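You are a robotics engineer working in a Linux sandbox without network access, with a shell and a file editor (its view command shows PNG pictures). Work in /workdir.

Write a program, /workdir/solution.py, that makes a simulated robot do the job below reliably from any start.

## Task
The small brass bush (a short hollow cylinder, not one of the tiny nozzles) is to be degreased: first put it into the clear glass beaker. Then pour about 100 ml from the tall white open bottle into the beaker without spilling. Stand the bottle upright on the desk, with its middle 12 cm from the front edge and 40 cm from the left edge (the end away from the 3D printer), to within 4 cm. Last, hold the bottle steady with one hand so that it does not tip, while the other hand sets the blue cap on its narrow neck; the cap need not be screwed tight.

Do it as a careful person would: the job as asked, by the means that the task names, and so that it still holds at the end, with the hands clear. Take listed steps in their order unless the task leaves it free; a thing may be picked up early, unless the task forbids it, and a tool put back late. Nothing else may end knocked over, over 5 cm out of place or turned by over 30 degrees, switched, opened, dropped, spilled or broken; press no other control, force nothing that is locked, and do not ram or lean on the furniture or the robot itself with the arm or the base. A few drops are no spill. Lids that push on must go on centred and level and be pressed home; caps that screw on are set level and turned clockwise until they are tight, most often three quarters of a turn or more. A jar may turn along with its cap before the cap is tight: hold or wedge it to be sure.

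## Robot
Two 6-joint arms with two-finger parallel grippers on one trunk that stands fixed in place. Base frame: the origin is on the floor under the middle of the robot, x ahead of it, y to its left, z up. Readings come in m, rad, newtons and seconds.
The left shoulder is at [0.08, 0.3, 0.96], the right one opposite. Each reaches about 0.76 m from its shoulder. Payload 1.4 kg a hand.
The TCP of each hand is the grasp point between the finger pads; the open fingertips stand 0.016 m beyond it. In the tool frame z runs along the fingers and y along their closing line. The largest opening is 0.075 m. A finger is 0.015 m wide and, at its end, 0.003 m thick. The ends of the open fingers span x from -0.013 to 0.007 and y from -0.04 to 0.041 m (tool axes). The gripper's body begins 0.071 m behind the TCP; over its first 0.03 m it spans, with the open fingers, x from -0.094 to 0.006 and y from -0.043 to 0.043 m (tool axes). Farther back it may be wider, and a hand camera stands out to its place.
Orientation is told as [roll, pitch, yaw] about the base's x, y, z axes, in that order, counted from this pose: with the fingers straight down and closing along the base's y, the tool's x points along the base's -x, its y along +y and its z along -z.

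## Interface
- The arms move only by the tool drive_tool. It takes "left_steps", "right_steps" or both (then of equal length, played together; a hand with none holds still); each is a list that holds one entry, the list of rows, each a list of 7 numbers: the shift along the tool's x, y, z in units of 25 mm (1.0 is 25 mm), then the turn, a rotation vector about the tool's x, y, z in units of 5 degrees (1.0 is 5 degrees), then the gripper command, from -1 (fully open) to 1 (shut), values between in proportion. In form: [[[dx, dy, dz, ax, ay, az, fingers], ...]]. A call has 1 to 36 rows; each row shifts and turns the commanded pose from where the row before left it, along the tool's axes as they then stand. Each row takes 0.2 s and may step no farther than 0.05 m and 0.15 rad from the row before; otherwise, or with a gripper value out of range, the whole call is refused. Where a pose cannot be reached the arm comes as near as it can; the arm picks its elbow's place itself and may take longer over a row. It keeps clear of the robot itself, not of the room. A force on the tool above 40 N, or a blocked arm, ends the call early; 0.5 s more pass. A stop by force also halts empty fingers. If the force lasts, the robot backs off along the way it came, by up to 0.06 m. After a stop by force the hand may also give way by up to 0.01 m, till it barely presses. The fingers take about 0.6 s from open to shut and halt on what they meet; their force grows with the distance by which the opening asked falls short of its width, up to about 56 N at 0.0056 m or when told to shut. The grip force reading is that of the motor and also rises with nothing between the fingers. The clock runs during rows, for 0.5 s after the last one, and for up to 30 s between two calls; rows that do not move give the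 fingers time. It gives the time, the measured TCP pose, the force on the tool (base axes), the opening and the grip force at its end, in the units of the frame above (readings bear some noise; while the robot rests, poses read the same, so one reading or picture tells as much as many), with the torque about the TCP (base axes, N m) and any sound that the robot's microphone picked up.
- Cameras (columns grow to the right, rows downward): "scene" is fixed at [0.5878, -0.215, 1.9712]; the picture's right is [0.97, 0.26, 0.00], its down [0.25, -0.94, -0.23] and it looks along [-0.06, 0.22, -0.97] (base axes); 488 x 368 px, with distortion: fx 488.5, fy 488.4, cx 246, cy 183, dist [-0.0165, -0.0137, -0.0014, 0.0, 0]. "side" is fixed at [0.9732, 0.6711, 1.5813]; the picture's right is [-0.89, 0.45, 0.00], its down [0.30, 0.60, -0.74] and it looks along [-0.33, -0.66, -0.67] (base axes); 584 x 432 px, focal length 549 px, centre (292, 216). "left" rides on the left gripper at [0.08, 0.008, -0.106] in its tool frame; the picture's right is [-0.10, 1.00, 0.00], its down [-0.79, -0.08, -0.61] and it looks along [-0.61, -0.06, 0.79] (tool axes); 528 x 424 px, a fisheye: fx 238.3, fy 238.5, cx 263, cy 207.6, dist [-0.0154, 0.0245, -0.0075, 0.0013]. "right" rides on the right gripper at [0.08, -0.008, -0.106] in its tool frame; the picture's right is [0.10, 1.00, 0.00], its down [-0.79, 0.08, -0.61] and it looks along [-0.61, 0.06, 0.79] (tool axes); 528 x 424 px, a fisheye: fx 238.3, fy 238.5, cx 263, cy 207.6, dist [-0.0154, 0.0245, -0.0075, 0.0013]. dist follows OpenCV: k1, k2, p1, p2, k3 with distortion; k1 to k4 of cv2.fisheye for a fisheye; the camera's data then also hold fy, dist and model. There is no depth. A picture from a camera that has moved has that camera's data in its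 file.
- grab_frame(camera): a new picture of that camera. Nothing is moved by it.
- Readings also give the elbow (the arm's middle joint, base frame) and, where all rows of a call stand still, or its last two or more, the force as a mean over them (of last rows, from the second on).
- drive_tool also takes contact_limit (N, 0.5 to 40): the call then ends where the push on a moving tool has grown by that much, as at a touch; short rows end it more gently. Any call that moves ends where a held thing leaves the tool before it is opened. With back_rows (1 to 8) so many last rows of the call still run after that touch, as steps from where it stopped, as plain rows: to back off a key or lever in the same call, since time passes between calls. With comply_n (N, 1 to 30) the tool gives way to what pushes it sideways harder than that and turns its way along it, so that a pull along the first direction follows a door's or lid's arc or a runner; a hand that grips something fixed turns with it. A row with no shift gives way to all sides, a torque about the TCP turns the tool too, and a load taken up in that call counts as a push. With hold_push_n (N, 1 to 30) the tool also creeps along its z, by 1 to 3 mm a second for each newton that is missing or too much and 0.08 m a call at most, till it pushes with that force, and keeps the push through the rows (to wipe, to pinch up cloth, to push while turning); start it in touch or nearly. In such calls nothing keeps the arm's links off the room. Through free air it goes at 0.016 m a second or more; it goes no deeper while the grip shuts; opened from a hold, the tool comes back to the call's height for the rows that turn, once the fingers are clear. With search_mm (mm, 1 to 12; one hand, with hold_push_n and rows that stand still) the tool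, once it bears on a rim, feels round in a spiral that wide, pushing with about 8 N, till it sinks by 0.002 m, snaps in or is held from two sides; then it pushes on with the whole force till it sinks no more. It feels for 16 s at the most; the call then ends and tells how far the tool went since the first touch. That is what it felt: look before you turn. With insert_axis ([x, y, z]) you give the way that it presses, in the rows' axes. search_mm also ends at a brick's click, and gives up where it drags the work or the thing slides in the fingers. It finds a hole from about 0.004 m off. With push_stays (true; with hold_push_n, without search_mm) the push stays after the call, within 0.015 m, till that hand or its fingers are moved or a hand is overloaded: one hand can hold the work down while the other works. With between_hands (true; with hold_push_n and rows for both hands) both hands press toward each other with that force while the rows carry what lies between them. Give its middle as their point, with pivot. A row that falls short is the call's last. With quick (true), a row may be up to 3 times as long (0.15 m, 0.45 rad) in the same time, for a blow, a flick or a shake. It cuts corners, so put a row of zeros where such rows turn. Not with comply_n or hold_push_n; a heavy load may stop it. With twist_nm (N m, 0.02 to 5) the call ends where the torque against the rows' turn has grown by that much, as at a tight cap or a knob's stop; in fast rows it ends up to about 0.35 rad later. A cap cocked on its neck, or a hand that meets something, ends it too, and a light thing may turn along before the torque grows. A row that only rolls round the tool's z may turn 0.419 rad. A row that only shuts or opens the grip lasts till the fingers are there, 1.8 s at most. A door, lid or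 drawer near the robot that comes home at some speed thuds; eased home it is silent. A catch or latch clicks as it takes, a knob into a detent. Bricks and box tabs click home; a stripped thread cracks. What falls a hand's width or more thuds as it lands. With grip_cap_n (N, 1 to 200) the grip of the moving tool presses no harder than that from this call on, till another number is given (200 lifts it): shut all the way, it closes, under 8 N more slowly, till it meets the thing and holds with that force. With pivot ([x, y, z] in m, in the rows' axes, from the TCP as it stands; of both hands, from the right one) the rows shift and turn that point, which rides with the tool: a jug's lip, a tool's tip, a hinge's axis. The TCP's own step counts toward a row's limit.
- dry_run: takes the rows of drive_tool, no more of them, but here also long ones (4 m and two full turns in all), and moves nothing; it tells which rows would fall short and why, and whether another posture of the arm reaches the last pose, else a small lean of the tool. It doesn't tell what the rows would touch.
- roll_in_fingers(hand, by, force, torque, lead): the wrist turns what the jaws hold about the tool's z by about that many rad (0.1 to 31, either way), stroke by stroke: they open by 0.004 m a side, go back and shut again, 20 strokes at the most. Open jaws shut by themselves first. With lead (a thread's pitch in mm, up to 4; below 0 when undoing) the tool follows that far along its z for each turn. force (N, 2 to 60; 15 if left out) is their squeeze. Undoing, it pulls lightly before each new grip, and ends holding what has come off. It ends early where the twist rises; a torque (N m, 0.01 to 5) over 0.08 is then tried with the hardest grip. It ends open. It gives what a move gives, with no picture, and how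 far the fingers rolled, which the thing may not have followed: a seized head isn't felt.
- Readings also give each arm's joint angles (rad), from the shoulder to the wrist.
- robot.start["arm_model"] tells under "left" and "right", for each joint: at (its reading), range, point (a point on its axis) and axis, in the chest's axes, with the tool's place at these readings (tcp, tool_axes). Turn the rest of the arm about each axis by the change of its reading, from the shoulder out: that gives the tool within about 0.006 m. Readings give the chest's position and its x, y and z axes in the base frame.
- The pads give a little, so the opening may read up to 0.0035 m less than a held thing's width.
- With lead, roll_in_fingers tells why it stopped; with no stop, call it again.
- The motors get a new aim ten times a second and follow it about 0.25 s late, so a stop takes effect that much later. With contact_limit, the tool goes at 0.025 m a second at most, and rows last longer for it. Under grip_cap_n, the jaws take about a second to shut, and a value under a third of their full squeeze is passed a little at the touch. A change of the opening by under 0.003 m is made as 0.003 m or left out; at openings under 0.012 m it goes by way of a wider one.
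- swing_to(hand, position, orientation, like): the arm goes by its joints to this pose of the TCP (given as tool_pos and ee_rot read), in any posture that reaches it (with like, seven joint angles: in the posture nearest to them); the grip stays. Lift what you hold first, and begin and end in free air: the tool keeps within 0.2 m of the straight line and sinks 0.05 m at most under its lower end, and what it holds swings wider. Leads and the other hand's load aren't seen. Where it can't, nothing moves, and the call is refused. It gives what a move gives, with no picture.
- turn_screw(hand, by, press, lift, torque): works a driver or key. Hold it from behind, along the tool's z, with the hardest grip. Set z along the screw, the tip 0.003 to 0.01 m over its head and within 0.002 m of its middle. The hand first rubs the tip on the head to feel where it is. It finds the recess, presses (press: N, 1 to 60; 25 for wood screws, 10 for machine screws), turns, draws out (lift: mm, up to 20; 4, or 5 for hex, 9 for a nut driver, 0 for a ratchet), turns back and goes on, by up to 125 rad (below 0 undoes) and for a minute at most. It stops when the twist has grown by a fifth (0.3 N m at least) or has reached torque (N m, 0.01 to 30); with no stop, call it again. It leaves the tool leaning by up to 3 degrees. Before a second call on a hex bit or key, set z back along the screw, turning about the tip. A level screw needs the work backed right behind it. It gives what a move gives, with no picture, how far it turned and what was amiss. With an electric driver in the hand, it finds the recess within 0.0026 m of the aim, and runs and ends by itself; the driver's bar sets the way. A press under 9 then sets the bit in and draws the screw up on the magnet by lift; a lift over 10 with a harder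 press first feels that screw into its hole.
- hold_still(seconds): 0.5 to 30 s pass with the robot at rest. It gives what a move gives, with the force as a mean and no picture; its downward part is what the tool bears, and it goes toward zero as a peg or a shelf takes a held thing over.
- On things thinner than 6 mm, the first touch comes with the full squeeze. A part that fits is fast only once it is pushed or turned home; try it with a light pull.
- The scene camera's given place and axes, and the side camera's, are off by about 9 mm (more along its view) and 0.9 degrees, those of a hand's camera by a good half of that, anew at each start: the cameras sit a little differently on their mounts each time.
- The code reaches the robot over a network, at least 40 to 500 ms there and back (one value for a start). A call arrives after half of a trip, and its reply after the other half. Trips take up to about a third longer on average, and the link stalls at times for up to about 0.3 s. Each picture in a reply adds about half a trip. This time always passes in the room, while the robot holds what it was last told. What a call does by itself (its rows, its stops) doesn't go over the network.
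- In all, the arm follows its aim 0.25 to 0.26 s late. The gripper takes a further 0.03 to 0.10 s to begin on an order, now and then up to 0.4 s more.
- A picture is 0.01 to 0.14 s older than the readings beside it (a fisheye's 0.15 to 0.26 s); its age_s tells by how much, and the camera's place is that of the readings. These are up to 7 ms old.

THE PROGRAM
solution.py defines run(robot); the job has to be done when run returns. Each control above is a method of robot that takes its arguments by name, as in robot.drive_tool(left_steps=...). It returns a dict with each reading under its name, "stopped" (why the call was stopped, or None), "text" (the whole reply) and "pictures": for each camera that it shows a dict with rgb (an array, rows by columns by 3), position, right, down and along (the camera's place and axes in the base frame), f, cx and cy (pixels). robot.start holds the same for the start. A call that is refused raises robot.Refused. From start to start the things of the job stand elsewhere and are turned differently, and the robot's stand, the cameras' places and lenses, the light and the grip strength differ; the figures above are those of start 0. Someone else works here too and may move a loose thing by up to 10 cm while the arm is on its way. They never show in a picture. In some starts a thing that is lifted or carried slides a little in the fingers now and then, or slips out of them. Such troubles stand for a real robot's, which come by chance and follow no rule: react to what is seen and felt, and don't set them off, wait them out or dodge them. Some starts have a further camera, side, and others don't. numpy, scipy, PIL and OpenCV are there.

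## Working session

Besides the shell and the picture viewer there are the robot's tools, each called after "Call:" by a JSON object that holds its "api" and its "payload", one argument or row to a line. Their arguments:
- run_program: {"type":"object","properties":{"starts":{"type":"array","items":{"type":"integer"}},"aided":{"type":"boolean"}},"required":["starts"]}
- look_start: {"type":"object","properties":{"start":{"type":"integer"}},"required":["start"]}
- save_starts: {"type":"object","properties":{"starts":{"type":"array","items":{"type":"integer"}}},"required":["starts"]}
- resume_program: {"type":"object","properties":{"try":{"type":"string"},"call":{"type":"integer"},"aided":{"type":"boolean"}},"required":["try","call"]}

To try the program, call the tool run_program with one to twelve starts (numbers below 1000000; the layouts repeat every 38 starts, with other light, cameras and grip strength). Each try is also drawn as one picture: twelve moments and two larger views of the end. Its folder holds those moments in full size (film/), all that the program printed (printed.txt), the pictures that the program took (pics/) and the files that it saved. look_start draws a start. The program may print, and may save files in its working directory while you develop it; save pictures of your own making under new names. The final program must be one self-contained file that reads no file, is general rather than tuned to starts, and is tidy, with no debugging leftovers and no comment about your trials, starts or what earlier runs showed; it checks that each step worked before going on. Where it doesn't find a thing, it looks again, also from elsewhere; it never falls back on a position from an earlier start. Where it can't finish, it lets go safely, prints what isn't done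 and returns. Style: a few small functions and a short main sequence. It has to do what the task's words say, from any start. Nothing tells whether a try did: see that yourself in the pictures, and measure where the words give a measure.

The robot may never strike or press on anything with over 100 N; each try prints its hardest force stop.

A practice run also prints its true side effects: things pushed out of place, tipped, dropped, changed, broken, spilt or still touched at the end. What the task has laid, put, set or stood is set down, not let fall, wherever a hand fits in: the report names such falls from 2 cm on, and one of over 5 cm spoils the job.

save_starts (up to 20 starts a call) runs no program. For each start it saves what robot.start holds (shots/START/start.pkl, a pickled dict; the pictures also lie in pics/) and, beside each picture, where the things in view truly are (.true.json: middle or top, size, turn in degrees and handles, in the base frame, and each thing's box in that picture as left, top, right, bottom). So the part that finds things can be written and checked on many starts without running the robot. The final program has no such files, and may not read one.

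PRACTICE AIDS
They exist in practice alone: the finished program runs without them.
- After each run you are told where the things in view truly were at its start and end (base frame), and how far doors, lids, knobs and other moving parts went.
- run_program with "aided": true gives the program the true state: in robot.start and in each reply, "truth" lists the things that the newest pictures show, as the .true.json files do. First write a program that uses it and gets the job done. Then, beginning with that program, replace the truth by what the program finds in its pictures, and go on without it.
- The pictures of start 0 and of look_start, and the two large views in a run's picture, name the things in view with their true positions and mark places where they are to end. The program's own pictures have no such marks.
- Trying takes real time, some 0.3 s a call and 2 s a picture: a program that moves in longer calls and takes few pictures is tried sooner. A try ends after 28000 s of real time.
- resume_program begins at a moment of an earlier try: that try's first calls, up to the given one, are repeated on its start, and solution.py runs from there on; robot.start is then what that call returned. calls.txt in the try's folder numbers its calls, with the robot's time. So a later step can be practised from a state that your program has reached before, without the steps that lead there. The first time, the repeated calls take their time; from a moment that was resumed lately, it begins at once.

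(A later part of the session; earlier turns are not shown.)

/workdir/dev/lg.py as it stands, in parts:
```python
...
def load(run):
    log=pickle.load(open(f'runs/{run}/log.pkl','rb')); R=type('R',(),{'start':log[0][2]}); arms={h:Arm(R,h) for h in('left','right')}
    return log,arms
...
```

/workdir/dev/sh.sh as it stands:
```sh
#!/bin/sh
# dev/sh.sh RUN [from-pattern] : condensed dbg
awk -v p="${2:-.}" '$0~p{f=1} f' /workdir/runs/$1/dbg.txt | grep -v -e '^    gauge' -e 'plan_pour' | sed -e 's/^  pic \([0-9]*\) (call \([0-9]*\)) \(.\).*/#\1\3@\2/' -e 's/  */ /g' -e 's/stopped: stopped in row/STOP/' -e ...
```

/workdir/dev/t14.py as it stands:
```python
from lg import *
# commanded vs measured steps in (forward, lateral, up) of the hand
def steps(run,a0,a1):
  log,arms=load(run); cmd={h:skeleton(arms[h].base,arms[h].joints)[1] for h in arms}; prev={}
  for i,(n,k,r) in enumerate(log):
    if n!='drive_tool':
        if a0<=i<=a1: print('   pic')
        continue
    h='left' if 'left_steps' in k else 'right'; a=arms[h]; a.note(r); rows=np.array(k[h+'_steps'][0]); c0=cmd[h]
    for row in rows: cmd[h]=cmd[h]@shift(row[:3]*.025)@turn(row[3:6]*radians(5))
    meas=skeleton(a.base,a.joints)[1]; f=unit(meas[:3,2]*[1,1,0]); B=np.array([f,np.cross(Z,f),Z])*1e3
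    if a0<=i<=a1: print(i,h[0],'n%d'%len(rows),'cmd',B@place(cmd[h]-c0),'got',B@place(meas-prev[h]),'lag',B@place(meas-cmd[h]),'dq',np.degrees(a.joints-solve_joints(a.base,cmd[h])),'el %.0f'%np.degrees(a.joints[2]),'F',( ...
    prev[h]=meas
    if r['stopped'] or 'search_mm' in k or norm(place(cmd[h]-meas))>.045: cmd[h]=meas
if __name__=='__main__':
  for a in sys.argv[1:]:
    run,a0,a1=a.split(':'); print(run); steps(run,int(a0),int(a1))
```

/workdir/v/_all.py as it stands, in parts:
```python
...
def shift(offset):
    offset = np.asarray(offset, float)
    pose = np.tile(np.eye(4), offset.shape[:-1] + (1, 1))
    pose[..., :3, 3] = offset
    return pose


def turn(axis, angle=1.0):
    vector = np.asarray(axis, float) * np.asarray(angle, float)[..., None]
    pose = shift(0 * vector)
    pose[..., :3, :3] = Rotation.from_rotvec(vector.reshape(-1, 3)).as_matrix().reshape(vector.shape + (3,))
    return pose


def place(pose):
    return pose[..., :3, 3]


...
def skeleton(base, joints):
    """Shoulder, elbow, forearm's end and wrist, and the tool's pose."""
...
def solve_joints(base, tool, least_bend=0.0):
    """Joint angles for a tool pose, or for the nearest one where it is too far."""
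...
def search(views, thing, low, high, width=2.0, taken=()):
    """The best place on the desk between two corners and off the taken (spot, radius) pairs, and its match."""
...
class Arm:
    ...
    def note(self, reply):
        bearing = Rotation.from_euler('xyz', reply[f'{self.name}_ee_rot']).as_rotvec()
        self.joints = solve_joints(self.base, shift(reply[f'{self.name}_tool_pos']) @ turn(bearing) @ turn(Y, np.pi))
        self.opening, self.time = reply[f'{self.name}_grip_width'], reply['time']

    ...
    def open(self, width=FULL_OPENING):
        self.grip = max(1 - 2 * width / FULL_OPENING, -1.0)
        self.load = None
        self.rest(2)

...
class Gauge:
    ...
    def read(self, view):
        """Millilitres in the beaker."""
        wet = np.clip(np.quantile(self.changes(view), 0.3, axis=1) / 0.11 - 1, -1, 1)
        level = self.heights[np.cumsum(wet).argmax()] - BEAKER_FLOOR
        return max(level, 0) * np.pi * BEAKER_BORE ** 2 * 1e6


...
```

View /workdir/v/a.png

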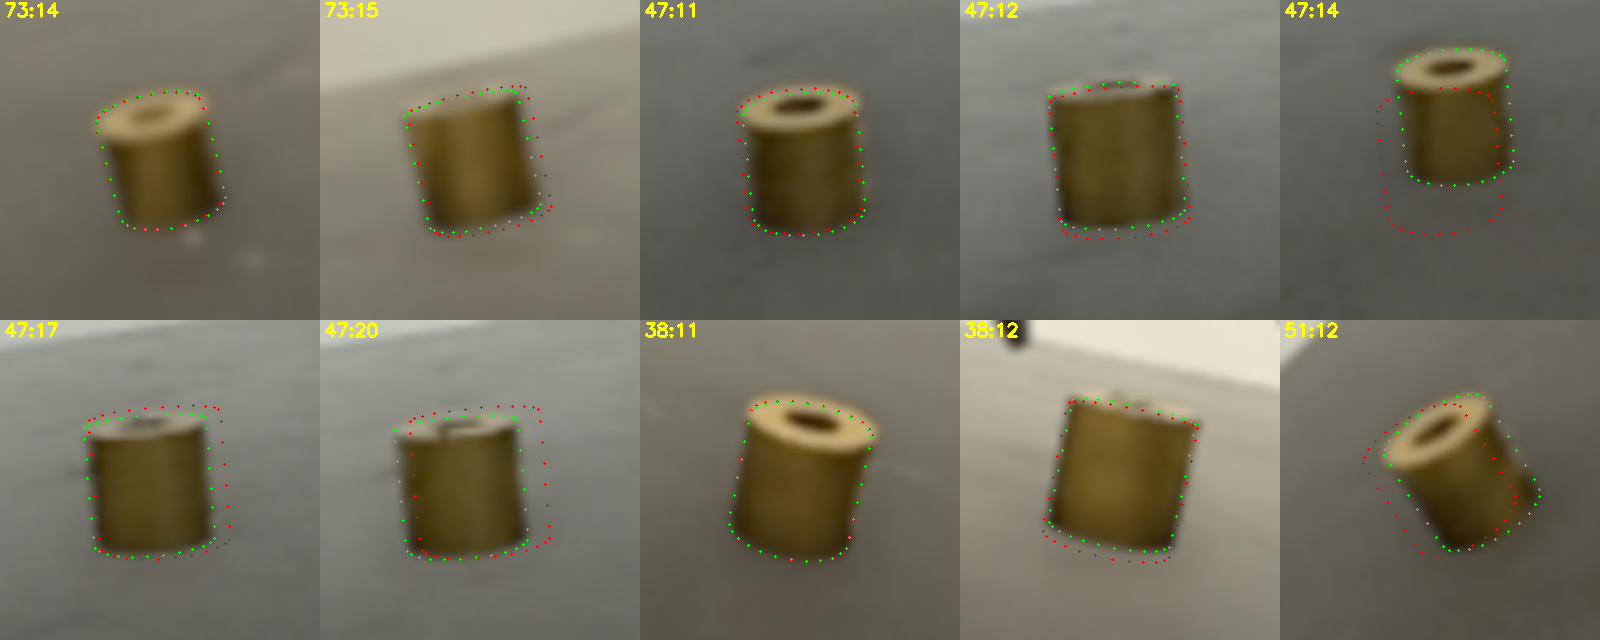

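```bash
cd /workdir && cat > dev/t20.py <<'EOF'
from lg import *
import matplotlib; matplotlib.use('Agg')
EOF
python3 -c "import matplotlib" 2>&1 | tail -1; cat > dev/t20.py <<'EOF'
from lg import *
def data(run):
    log,arms=load(run); cmd={h:skeleton(arms[h].base,arms[h].joints)[1] for h in arms}; out=[]; prev={h:arms[h].joints for h in arms}
    for i,(n,k,r) in enumerate(log):
        if n!='drive_tool': continue
        h='left' if 'left_steps' in k else 'right'; a=arms[h]; a.note(r); rows=np.array(k[h+'_steps'][0]); Q=[solve_joints(a.base,cmd[h])]
        for row in rows: cmd[h]=cmd[h]@shift(row[:3]*.025)@turn(row[3:6]*radians(5)); Q.append(solve_joints(a.base,cmd[h]))
        Q=np.array(Q); meas=skeleton(a.base,a.joints)[1]
        out.append(dict(i=i,h=h,Q=Q,q=a.joints,q0=prev[h],w=a.opening,grip=rows[-1,6],stop=r['stopped'],z=place(meas)[2],tool=place(meas)-a.base)); prev[h]=a.joints
        if r['stopped'] or norm(place(cmd[h]-meas))>.045: cmd[h]=meas
    return out
if __name__=='__main__':
  for run in sys.argv[1:]:
    D=[d for d in data(run) if not d['stop'] and d['z']>.8 and d['q'][2]>radians(40) and not(d['grip']==1 and d['w']>.05)]
    for h in('left','right'):
        s='%s %s'%(run[9:],h[0])
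        for j in range(6):
            R=[]
            for d in D:
                dq=np.diff(d['Q'][:,j]); mv=d['q'][j]-d['q0'][j]
                if d['h']==h and abs(mv)>radians(1) and (dq*np.sign(mv)>-1e-4).all():
                    b,t=skeleton(np.zeros(3),d['q']); lev=np.hypot(*place(t)[:2])-(np.hypot(*b[j-1,:2]) if 1<=j<=3 else 0)
                    R.append((np.degrees(d['Q'][-1,j]-d['q'][j]),np.sign(mv),1,lev-.3))
            R=np.array(R); A=R[:,1:] if 1<=j<=2 else R[:,1:3]; c=np.linalg.lstsq(A,R[:,0],rcond=None)[0]; s+=' | p%.2f s%.2f'%(c[0],c[1])+(' l%.1f'%c[2] if len(c)>2 else '')+' e%.2f'%np.std(A@c-R[:,0])
        print(s)
EOF
python3 dev/t20.py 017_start51 017_start63 017_start38 017_start48 016_start9 016_start1
```

```text
ModuleNotFoundError: No module named 'matplotlib'
51 l | p0.14 s0.03 e0.09 | p0.67 s-0.01 l0.1 e0.37 | p0.37 s-0.16 l-2.3 e0.39 | p0.30 s-0.05 e0.28 | p0.25 s0.07 e0.17 | p0.26 s0.07 e0.19
51 r | p0.27 s0.05 e0.14 | p0.35 s0.32 l0.9 e0.36 | p0.29 s-0.20 l-0.1 e0.25 | p0.32 s-0.27 e0.43 | p0.39 s-0.02 e0.21 | p0.25 s0.19 e0.26
63 l | p0.26 s0.02 e0.14 | p0.81 s0.16 l-1.1 e0.28 | p0.33 s-0.13 l-1.0 e0.33 | p0.38 s0.17 e0.46 | p0.28 s-0.13 e0.24 | p0.13 s-0.06 e0.33
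63 r | p0.22 s-0.00 e0.25 | p0.45 s0.27 l0.5 e0.37 | p0.21 s-0.50 l-4.7 e0.69 | p0.24 s0.23 e0.41 | p0.34 s-0.06 e0.16 | p0.46 s0.01 e0.29
38 l | p0.29 s0.00 e0.12 | p0.63 s0.06 l-0.4 e0.44 | p0.29 s-0.37 l-2.8 e0.58 | p0.21 s0.21 e0.39 | p0.33 s0.10 e0.16 | p0.30 s-0.02 e0.19
38 r | p0.25 s0.10 e0.19 | p0.72 s0.09 l-1.1 e0.32 | p0.39 s-0.08 l-1.0 e0.31 | p0.38 s0.07 e0.39 | p0.33 s0.05 e0.17 | p0.21 s0.02 e0.25
48 l | p0.17 s-0.11 e0.32 | p0.77 s-0.24 l-1.1 e0.47 | p0.25 s0.50 l3.2 e0.72 | p0.22 s-0.10 e0.58 | p0.36 s-0.17 e0.22 | p0.38 s-0.15 e0.38
48 r | p0.25 s-0.13 e0.19 | p0.65 s0.18 l-0.5 e0.26 | p0.41 s-0.08 l-0.2 e0.42 | p0.30 s0.17 e0.80 | p0.42 s-0.10 e0.19 | p0.25 s-0.24 e0.47
9 l | p0.24 s-0.12 e0.30 | p0.58 s-0.44 l1.8 e0.73 | p0.23 s0.24 l-5.1 e0.99 | p0.18 s-0.27 e0.80 | p0.32 s-0.08 e0.32 | p0.25 s-0.18 e0.38
9 r | p0.16 s0.16 e0.31 | p0.54 s0.38 l-2.8 e0.44 | p0.22 s-0.35 l9.0 e0.55 | p0.29 s0.54 e0.68 | p0.25 s0.08 e0.28 | p0.24 s-0.02 e0.22
1 l | p0.28 s0.11 e0.26 | p-0.34 s-0.04 l5.3 e2.66 | p1.36 s-3.36 l-37.6 e11.26 | p0.69 s2.67 e8.55 | p0.11 s-0.15 e0.81 | p0.21 s0.05 e0.27
1 r | p0.25 s-0.04 e0.10 | p0.53 s0.00 l-1.6 e0.33 | p0.36 s-0.24 l-0.1 e0.21 | p0.35 s0.34 e0.55 | p0.42 s-0.08 e0.18 | p0.30 s-0.24 e0.37
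```

```bash
cd /workdir && cat > dev/t21.py <<'EOF'
from t20 import *
PL=np.array([.23,.62,.3,.3,.33,.27])
for run in sys.argv[1:]:
    D=[d for d in data(run) if not d['stop'] and d['q'][2]>radians(40) and d['grip']==1 and d['w']>.05 and d['z']>.85]; s=run[9:]
    for j in range(6):
        R=[np.degrees(d['Q'][-1,j]-d['q'][j])*np.array([1,1])*[1,0]+[0,np.sign(d['q'][j]-d['q0'][j])] for d in D if abs(d['q'][j]-d['q0'][j])>radians(.6) and (np.diff(d['Q'][:,j])*np.sign(d['q'][j]-d['q0'][j])>-1e-4).all()]
        R=np.array(R); A=np.c_[R[:,1],0*R[:,1]+1]; c=np.linalg.lstsq(A,R[:,0],rcond=None)[0]; s+=' | p%.2f s%.2f e%.2f'%(*c,np.std(A@c-R[:,0]))
    print(s)
EOF
python3 dev/t21.py 017_start51 017_start63 017_start38 017_start48 016_start9 016_start3; python3 dev/t14.py 017_start47:56:72 | cut -c1-200;  python3 dev/t14.py 017_start73:56:58 | cut -c1-200
```

```text
51 | p0.25 s0.02 e0.16 | p0.65 s-0.22 e0.84 | p0.27 s-0.64 e1.04 | p0.73 s-1.01 e0.87 | p0.73 s0.44 e0.63 | p0.40 s-0.17 e0.26
63 | p0.21 s0.00 e0.12 | p0.70 s-0.77 e0.31 | p0.55 s-0.64 e0.31 | p0.45 s-1.58 e0.36 | p0.61 s-0.39 e0.37 | p0.38 s0.22 e0.28
38 | p0.19 s0.06 e0.13 | p0.85 s-0.72 e0.29 | p0.29 s-0.84 e0.38 | p0.30 s-1.23 e0.51 | p0.68 s0.20 e0.46 | p0.40 s-0.27 e0.34
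48 | p0.24 s-0.06 e0.10 | p0.69 s-0.67 e0.22 | p0.31 s-0.37 e0.41 | p0.20 s-1.40 e0.54 | p0.73 s0.33 e0.40 | p0.46 s-0.48 e0.24
9 | p0.24 s-0.02 e0.06 | p0.53 s-0.40 e0.14 | p0.34 s-0.81 e0.53 | p0.03 s-1.05 e0.54 | p0.82 s0.32 e0.49 | p0.44 s-0.32 e0.19
3 | p0.16 s0.00 e0.07 | p0.52 s-0.84 e0.29 | p0.27 s-0.07 e0.44 | p0.42 s-1.94 e0.58 | p0.76 s0.36 e0.40 | p0.52 s-0.34 e0.20
017_start47
   pic
57 l n7 cmd [  6.0   1.4 -10.0] got [  8.1   1.3  -8.3] lag [  1.6   3.0   7.9] dq [  0.2  -0.1  -1.4   1.2  -0.2   0.2] el 32 F [-2  0  2]
58 l n11 cmd [  4.0   1.6 -11.8] got [  3.0   1.1 -18.2] lag [  0.6   2.5   1.4] dq [  0.1   0.4  -1.1   0.5  -0.3   0.1] el 24 F [7 2 5]
59 l n1 cmd [  1.0   0.5   6.4] got [ -7.5  -2.2 -16.5] lag [ -7.9  -0.2 -21.5] dq [  0.1   2.9  -2.7   2.3  -0.3   0.2] el 21 F [ 8  2 -3]
60 l n1 cmd [  8.5   2.6  22.9] got [ 13.2   3.7  32.0] lag [ -3.3   0.9 -12.4] dq [  0.1   2.5  -3.2   1.9  -0.1   0.1] el 20 F [-3  0 -1]
61 l n2 cmd [ -4.6  -1.0  -9.1] got [ -1.0  -0.7   4.9] lag [  0.4   1.2   1.5] dq [  0.1  -0.6   1.2  -1.0  -0.1  -0.0] el 27 F [ 1  0 -1]
62 l n5 cmd [ -4.0  -0.4 -13.9] got [ -7.7  -1.6 -22.8] lag [ -3.2   0.1  -7.3] dq [  0.1   1.3  -1.6   1.4   0.0  -0.1] el 20 F [ 5  0 -1]
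63 l n5 cmd [ -0.2  -0.1  -5.0] got [  3.4   2.4   2.7] lag [  0.4   2.6   0.4] dq [  0.2   1.3  -2.6   1.2   0.0  -0.1] el 19 F [ 0 -1  2]
64 l n5 cmd [ -0.3  -0.1  -5.0] got [  3.4   0.2   1.7] lag [  4.1   2.9   7.1] dq [  0.2   0.8  -2.4   0.4   0.0  -0.1] el 19 F [ 5  1 -1]
65 l n5 cmd [  0.0   0.0   0.0] got [  0.9   0.2   6.4] lag [  5.0   3.1  13.5] dq [  0.1   0.9  -4.0   1.8  -0.1   0.0] el 18 F [-4  0  3]
66 l n2 cmd [  0.0   0.0   0.0] got [ -0.8   0.1   2.2] lag [  4.3   3.2  15.7] dq [  0.2  -0.1  -2.7   1.6  -0.1  -0.0] el 19 F [-5 -1  4]
67 l n22 cmd [-31.9  -8.2  75.5] got [-40.8 -10.8  44.2] lag [ -4.7   0.7 -15.7] dq [  0.1   0.8   1.4  -1.2  -0.1   0.1] el 55 F [-2 -1 -3]
68 l n18 cmd [ -2.6  -0.7 138.2] got [  0.9   0.8 139.5] lag [ -1.1   2.2 -14.4] dq [  0.2   2.0  -1.5   1.1   0.0   0.2] el 20 F [ 8  2 -1]
69 l n20 cmd [-460.5 137.2  75.7] got [-460.2 134.8  83.2] lag [ -0.0   0.0  -6.9] dq [  0.2   0.8   1.0  -0.5   0.3   0.3] el 100 F [-1 -2 -4]
70 l n1 cmd [ -0.3   2.4  -7.5] got [ -4.4  -0.1  -8.4] lag [ -4.1  -2.5  -7.8] dq [ -0.0   0.6   1.4   0.2   0.3   0.1] el 102 F [ 0 -2 -4]
71 l n1 cmd [  4.3   2.1   0.9] got [  6.1   3.0   4.2] lag [ -2.6  -1.1  -4.6] dq [ -0.1   0.1   1.0  -0.1   0.0  -0.0] el 101 F [ 2 -1  0]
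72 l n1 cmd [ -1.8  -0.9  -3.3] got [  0.5   0.4   0.0] lag [ -0.3   0.2  -1.3] dq [ -0.2  -0.3   0.5  -0.4  -0.3  -0.1] el 101 F [ 1 -1  0]
017_start73
56 r n5 cmd [  8.9   2.0  -9.1] got [  9.0   2.8  -7.8] lag [  0.6   3.7   6.9] dq [  0.3  -0.7   0.6  -0.8   0.2   0.1] el 47 F [-16  -6   2]
57 r n6 cmd [  8.9   1.2 -10.2] got [  9.3   1.6  -8.5] lag [  1.1   4.1   8.6] dq [  0.3  -0.9   0.7  -0.9   0.4   0.3] el 39 F [-11  -3   2]
58 r n13 cmd [  8.7   1.6 -10.7] got [ 10.4   3.8  -6.5] lag [  2.8   6.2  12.8] dq [  0.5  -2.4   3.8  -3.8   0.4   0.3] el 29 F [ 7  4 -2]
```

```bash
cd /workdir && sh dev/sh.sh 017_start68 | grep -v 'plan_drop' | head -34; echo; sh dev/sh.sh 017_start54 | grep -v plan_drop | head -24
```

```text
#0l@5 #1l@8 #2l@11 #3l@15 #4l@18 #5r@22 #6r@25 #7r@28 #8r@32 #9r@35 bottle 0.89 cap 0.87 brass bush 0.94 beaker 0.73 [0.394 0.35 0.75] [3, 3]
 plan_bush 1.12 left 0.03 yaw,tilt,roll [-15 60 30] z 0.0233 elbow [67 48 29]
#10l@45  watch brass bush 1.0 0.66 [-3.9 -2.6 1.5]
#11l@52  glance brass bush 1.0 0.7 [-1 1.1 1.3] elbow 68.0
 at [0.2 -0.7 1]
#12l@58  glance brass bush 1.0 0.73 [4.7 0.9 -2.5] elbow 51.0
 at [0.8 0.4 -0.5]
 land [0.3 -0.1 -0.1] elbow 25.0
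 land [1.9 -0.6 -0.2] elbow 24.0
 landed [3 -0.3 -0.8]
 grasped 0.0149
#13l@69  watch beaker 0.85 0.59 [-0.3 -2 2.6]
#14l@74  glance beaker 0.87 0.61 [-3.5 1.1 4.2] elbow 37.0
 at [-0.3 0.1 -0.7]
 TRUE MOVE cap [-15 -2 0] [0.578 0.028 0.758] 0
#15l@104  bush_inside 0.0
SETBACK the bush is not seen in the beaker
#16l@111 #17l@115 #18l@119  seek brass bush left 0.933019406865343 [0.606 0.0615 0.75]
 plan_bush 0.55 left 0.04 yaw,tilt,roll [-84 56 0] z 0.0253 elbow [56 48 41]
#19l@126  watch brass bush 1.0 0.33 None
SETBACK the brass bush is not where it was
#20l@133 #21l@137 #22l@141  seek brass bush left 0.9335050753093969 [0.6075 0.0615 0.75]
 plan_bush 0.59 left 0.04 yaw,tilt,roll [-84 56 0] z 0.0253 elbow [67 53 40]
#23l@148  watch brass bush 1.0 0.45 [-0.2 3.3 -0.5]
#24l@155  glance brass bush 1.0 0.46 [1.6 1.1 -0.8] elbow 67.0
 at [-2.3 0.1 -5.7]
#25l@165  glance brass bush 1.0 0.56 [4.3 -19.9 -1.4] elbow 52.0
SETBACK the brass bush is not reached
 plan_bush 0.55 left 0.04 yaw,tilt,roll [-83 54 0] z 0.0207 elbow [66 52 38]
#26l@174  watch brass bush 1.0 0.4 None
SETBACK the brass bush is not where it was
#27l@182 #28l@186 #29l@191  seek brass bush left 0.91959861522179 [0.6075 0.0615 0.75]
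 plan_bush 0.68 left 0.04 yaw,tilt,roll [-84 56 0] z 0.0253 elbow [66 52 39]
#30l@198  watch brass bush 1.0 0.4 None

#0l@5 #1l@8 #2l@11 #3l@15 #4l@18 #5r@22 #6r@25 #7r@28 #8r@32 #9r@35 bottle 0.79 cap 1.0 brass bush 0.95 beaker 0.44 [0.346 0.132 0.75] [3, 3]
 plan_bush 0.4 right 0.03 yaw,tilt,roll [32 58 -20] z 0.0234 elbow [70 52 35]
#10r@44  watch brass bush 1.0 0.73 [-1.9 0.9 0.3]
#11r@47  glance brass bush 1.0 0.69 [-2.4 -1.5 1.4] elbow 69.0
 at [0.2 1 0.4]
 TRUE MOVE brass bush [87 15 0] [0.804 -0.017 0.758] 0
#12r@53  glance brass bush 0.0 0.0 None elbow 52.0
SETBACK the brass bush is not reached
 plan_bush 0.48 right 0.03 yaw,tilt,roll [32 58 -20] z 0.0234 elbow [69 50 32]
#13r@62  find brass bush 0.02 1.0 [0.079 0.012 0]
 watch brass bush 1.0 0.68 [82.4 14 1.3]
 MOVED brass bush [0.082 0.014 0.001]
SETBACK the brass bush is not where it was
TROUBLE the bush is out of reach
```

```bash
cd /workdir && cat > dev/cs.py <<'EOF'
# condensed cap seating log: true cap-neck and estimate, in (forward, left, up) of the camera's view
import sys,re,numpy as np
num=lambda s:np.array([float(x) for x in s.split()])
for run in sys.argv[1:]:
    run,*k=run.split(':'); L=open(f'/workdir/runs/{run}/dbg.txt').read().splitlines(); B=None; out=[]; n=0; print(run)
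    f=lambda v:'(%d %d %d)'%tuple(np.round(B@v))
    for l in L:
        if 'plan_steady' in l: print(' ',l.strip())
        if 'forward' in l:
            if out and (not k or n<=int(k[0])): print('   ',' '.join(out))
            w=num(re.search(r'\[(.*)\]',l)[1]); B=np.array([w,[-w[1],w[0],0],[0,0,1]]); out=['hd%d'%np.degrees(np.arctan2(w[1],w[0]))]; n+=1
        if B is None: continue
        if m:=re.search(r'tilt (\d+) cap-neck \[(.*)\] (\d+)',l): out.append('T'+f(num(m[2]))+'t%s'%m[1]+('/%s'%m[3] if m[3]!='0' else ''))
        if m:=re.search(r'pic (\d+)',l): out.append('#'+m[1])
        if m:=re.search(r'neck \[.*\] (\S+) cap off \[(.*)\]',l): out.append('n'+f(num(m[2]))+m[1][1:])
        if m:=re.search(r'hold \[(.*)\] \[(.*)\] (\S+)',l): out.append('hold[%s]%s'%(m[1],m[3][1:]))
        if 'cap_on' in l or 'MOVE' in l: out.append(l.strip())
    if out: print('   ',' '.join(out))
EOF
python3 dev/cs.py 017_start51 017_start38 017_start63 017_start48:5
```

```text
017_start51
  plan_steady 0.47 [69 75]
    hd-124 T(-2 -1 24)t0 #50 hold[2.4 -1.9 1].28 T(-2 -1 24)t0 #51 n(-3 -1 27).77 T(-1 -1 10)t2 #52 n(-3 0 11).75 T(-1 1 6)t1 #53 n(-2 0 7).73 T(-1 -1 -2)t2 #54 T(0 0 -8)t1 #55 T(0 0 -10)t0 #56 n(0 0 -9).69 #57 cap_on_bottle [-1.6 0.1 0.9] 0.85
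017_start38
  plan_steady 0.78 [72 90]
    hd-59 T(-1 -4 30)t1 #48 hold[0.3 -1.2 0.3].27 T(-1 -4 30)t1 #49 n(1 -2 31).51 T(-3 -4 22)t1 #50 n(0 -3 21).6 T(-5 -1 4)t1 #51 n(-3 0 3).59 T(-4 -1 0)t1 #52 T(-1 0 -6)t1 #53 T(0 1 -10)t1 #54 n(2 1 -9).53 #55 cap_on_bottle [-0.8 4.4 2.1] 0.91
017_start63
  plan_steady 0.28 [-85 90]
    hd77 T(-4 1 30)t1 #47 hold[0.2 1 0].31 T(-3 1 30)t1 #48 n(0 0 29).66 T(-5 0 16)t1 #49 n(-1 0 16).74 T(-5 1 8)t1 #50 n(-1 1 9).67 T(-5 -1 8)t1 #51 T(-4 -2 0)t1 #52 T(-4 -2 0)t1 #53 T(-2 -4 0)t1 #54 T(-1 -3 0)t1 #55 T(2 -3 0)t1 #56 T(4 -4 0)t1 #57 n(8 -4 0).63
    hd79 T(-5 9 20)t3 #58 hold[0.6 0.2 -0.8].34 T(-5 9 20)t3 #59 n(-2 8 19).71 T(-3 -2 20)t1 #60 n(1 -2 19).72 T(-6 -1 10)t1 #61 n(-2 -1 10).68 T(-7 1 4)t1 #62 T(-5 -2 0)t2 #63 T(-5 -3 0)t2 #64 T(-5 -3 0)t2 #65 T(-3 -2 0)t2 #66 T(-2 -2 0)t2 #67 T(0 -3 0)t2 #68 n(3 -3 0).62
  plan_steady 0.29 [-85 90]
    hd79 T(-1 1 26)t1 #69 hold[0.1 0.2 0.5].27 T(-1 1 30)t1 #70 n(1 0 29).58 T(-4 0 14)t1 #71 n(-1 -1 14).75 T(-3 1 12)t1 #72 n(0 2 11).69 T(-3 0 6)t1 #73 T(-3 -3 0)t1 #74 T(-3 -3 0)t1 #75 T(-2 -2 0)t1 #76 T(-2 -2 0)t0 #77 T(2 -4 0)t1 #78 T(3 -6 0)t1 #79 n(7 -5 -1).64 #80 #81 #82
    hd73 T(-3 0 26)t1/1 #83 hold[0 -0.2 -0.5].32 T(-3 0 26)t1/1 #84 n(-1 0 24).56 T(-2 1 14)t2/1 #85 n(-1 2 12).73 T(-4 -2 6)t2/1 #86 n(-1 -1 6).64 T(-5 -1 2)t2/1 #87 T(-3 -3 0)t1/1 #88 T(-3 -3 0)t1/1 #89 T(-3 -3 0)t1/1 #90 T(-2 -4 0)t1 #91 T(-1 -4 0)t1 #92 T(3 -6 0)t1 #93 n(7 -6 0).63
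    hd76 T(-5 4 22)t3 #94 hold[-0.4 -0.1 0.1].29 T(-5 4 22)t3 #95 n(-2 3 21).71 T(-5 0 16)t1 #96 n(-1 -1 14).75 T(-5 -1 14)t1 #97 n(0 -1 13).76 T(-4 0 2)t1 #98 T(-3 -2 0)t0 #99 T(-3 -2 0)t0 #100 T(-1 -2 0)t0 #101 T(0 -1 -8)t1 #102 T(0 0 -8)t1 #103 n(5 -1 -9).6 #104 cap_on_bottle [3.1 2 0.8] 0.9
017_start48
  plan_steady 0.52 [74 80]
    hd-86 T(-3 -7 12)t2 #48 hold[-0.1 -1.6 0.3].29 T(-3 -7 14)t2 #49 n(1 -6 12).66 T(-6 -4 4)t3 #50 n(-2 -3 4).61 T(-6 -1 8)t2 #51 n(-2 0 8).63 T(-5 0 0)t2 #52 T(-5 1 0)t1 #53 T(-5 2 0)t2 #54 T(-4 3 0)t2 #55 T(-3 4 0)t2 #56 T(1 5 0)t2 #57 T(1 5 0)t1 #58 n(6 6 -1).56
    hd-90 T(-8 -10 16)t4 #59 hold[0.2 -0.4 0.2].28 T(-8 -10 16)t4 #60 n(-4 -10 14).67 T(-4 0 20)t3 #61 n(0 0 18).65 T(-5 -1 10)t3 #62 n(-1 -1 8).64 T(-6 1 2)t3 #63 T(-5 2 0)t2 #64 T(-5 2 2)t2 #65 T(-4 2 0)t2 #66 T(-4 2 0)t2 #67 T(2 4 2)t2 #68 T(5 6 0)t2 #69 n(9 6 0).56
  plan_steady 0.5 [74 80]
    hd-90 T(-6 -8 26)t4 #70 hold[-0.7 -0.6 0].3 T(-6 -8 26)t4 #71 n(-3 -8 25).61 T(-3 -2 20)t3 #72 n(1 -1 18).66 T(-7 2 12)t3 #73 n(-2 2 11).68 T(-7 1 2)t3 #74 T(-7 2 2)t3 #75 T(-6 3 2)t3 #76 T(-4 5 0)t3 #77 T(-2 5 0)t3 #78 T(4 5 0)t3 #79 T(7 7 0)t3 #80 n(11 6 0).57 #81 #82 #83
    hd-80 T(-2 -4 24)t4 #84 hold[-0.4 0.8 0.3].29 T(-2 -4 24)t4 #85 n(2 -3 22).61 T(-5 -1 16)t4 #86 n(-1 -1 15).65 T(-7 1 10)t3 #87 n(-2 1 10).62 T(-7 2 2)t3 #88 T(-6 2 2)t3 #89 T(-5 3 2)t3 #90 T(-3 4 2)t3 #91 T(2 4 0)t2 #92 T(3 4 0)t2 #93 T(6 5 0)t2 #94 n(11 5 0).58
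    hd-83 T(-7 -6 26)t5 #95 hold[-0.2 -0 -0].31 T(-7 -6 26)t5 #96 n(-2 -6 24).66 T(-3 -3 18)t4 #97 n(1 -2 16).65 T(-6 1 8)t4 #98 n(-2 1 6).65 T(-7 0 4)t4 #99 T(-5 2 2)t3 #100 T(-5 2 2)t3 #101 T(-2 4 6)t3 #102 T(1 6 4)t3 #103 T(3 6 4)t3 #104 T(5 4 0)t3 #105 n(9 4 0).58
  plan_steady 0.51 [74 85]
  plan_steady 0.47 [74 85]
  plan_steady 0.48 [74 85]
  plan_steady 0.46 [74 85]
    hd-79 T(-2 -6 16)t6 #239 hold[0.2 -0.2 -0.2].3 T(-2 -6 16)t6 #240 n(1 -6 15).66 T(-3 -1 20)t3 #241 n(0 -1 19).62 T(-4 -1 12)t3 #242 n(-1 -1 10).63 T(-5 -1 2)t4/1 #243 T(-3 2 -2)t2/1 #244 T(-3 2 -2)t2/1 #245 T(-2 1 -4)t3/1 #246 T(-2 2 -4)t3/1 #247 T(0 2 -6)t3/1 #248 T(-1 1 -10)t2/1 #249 n(4 2 -10).43 #250 cap_on_bottle [7.4 2.5 1.9] 0.94
```

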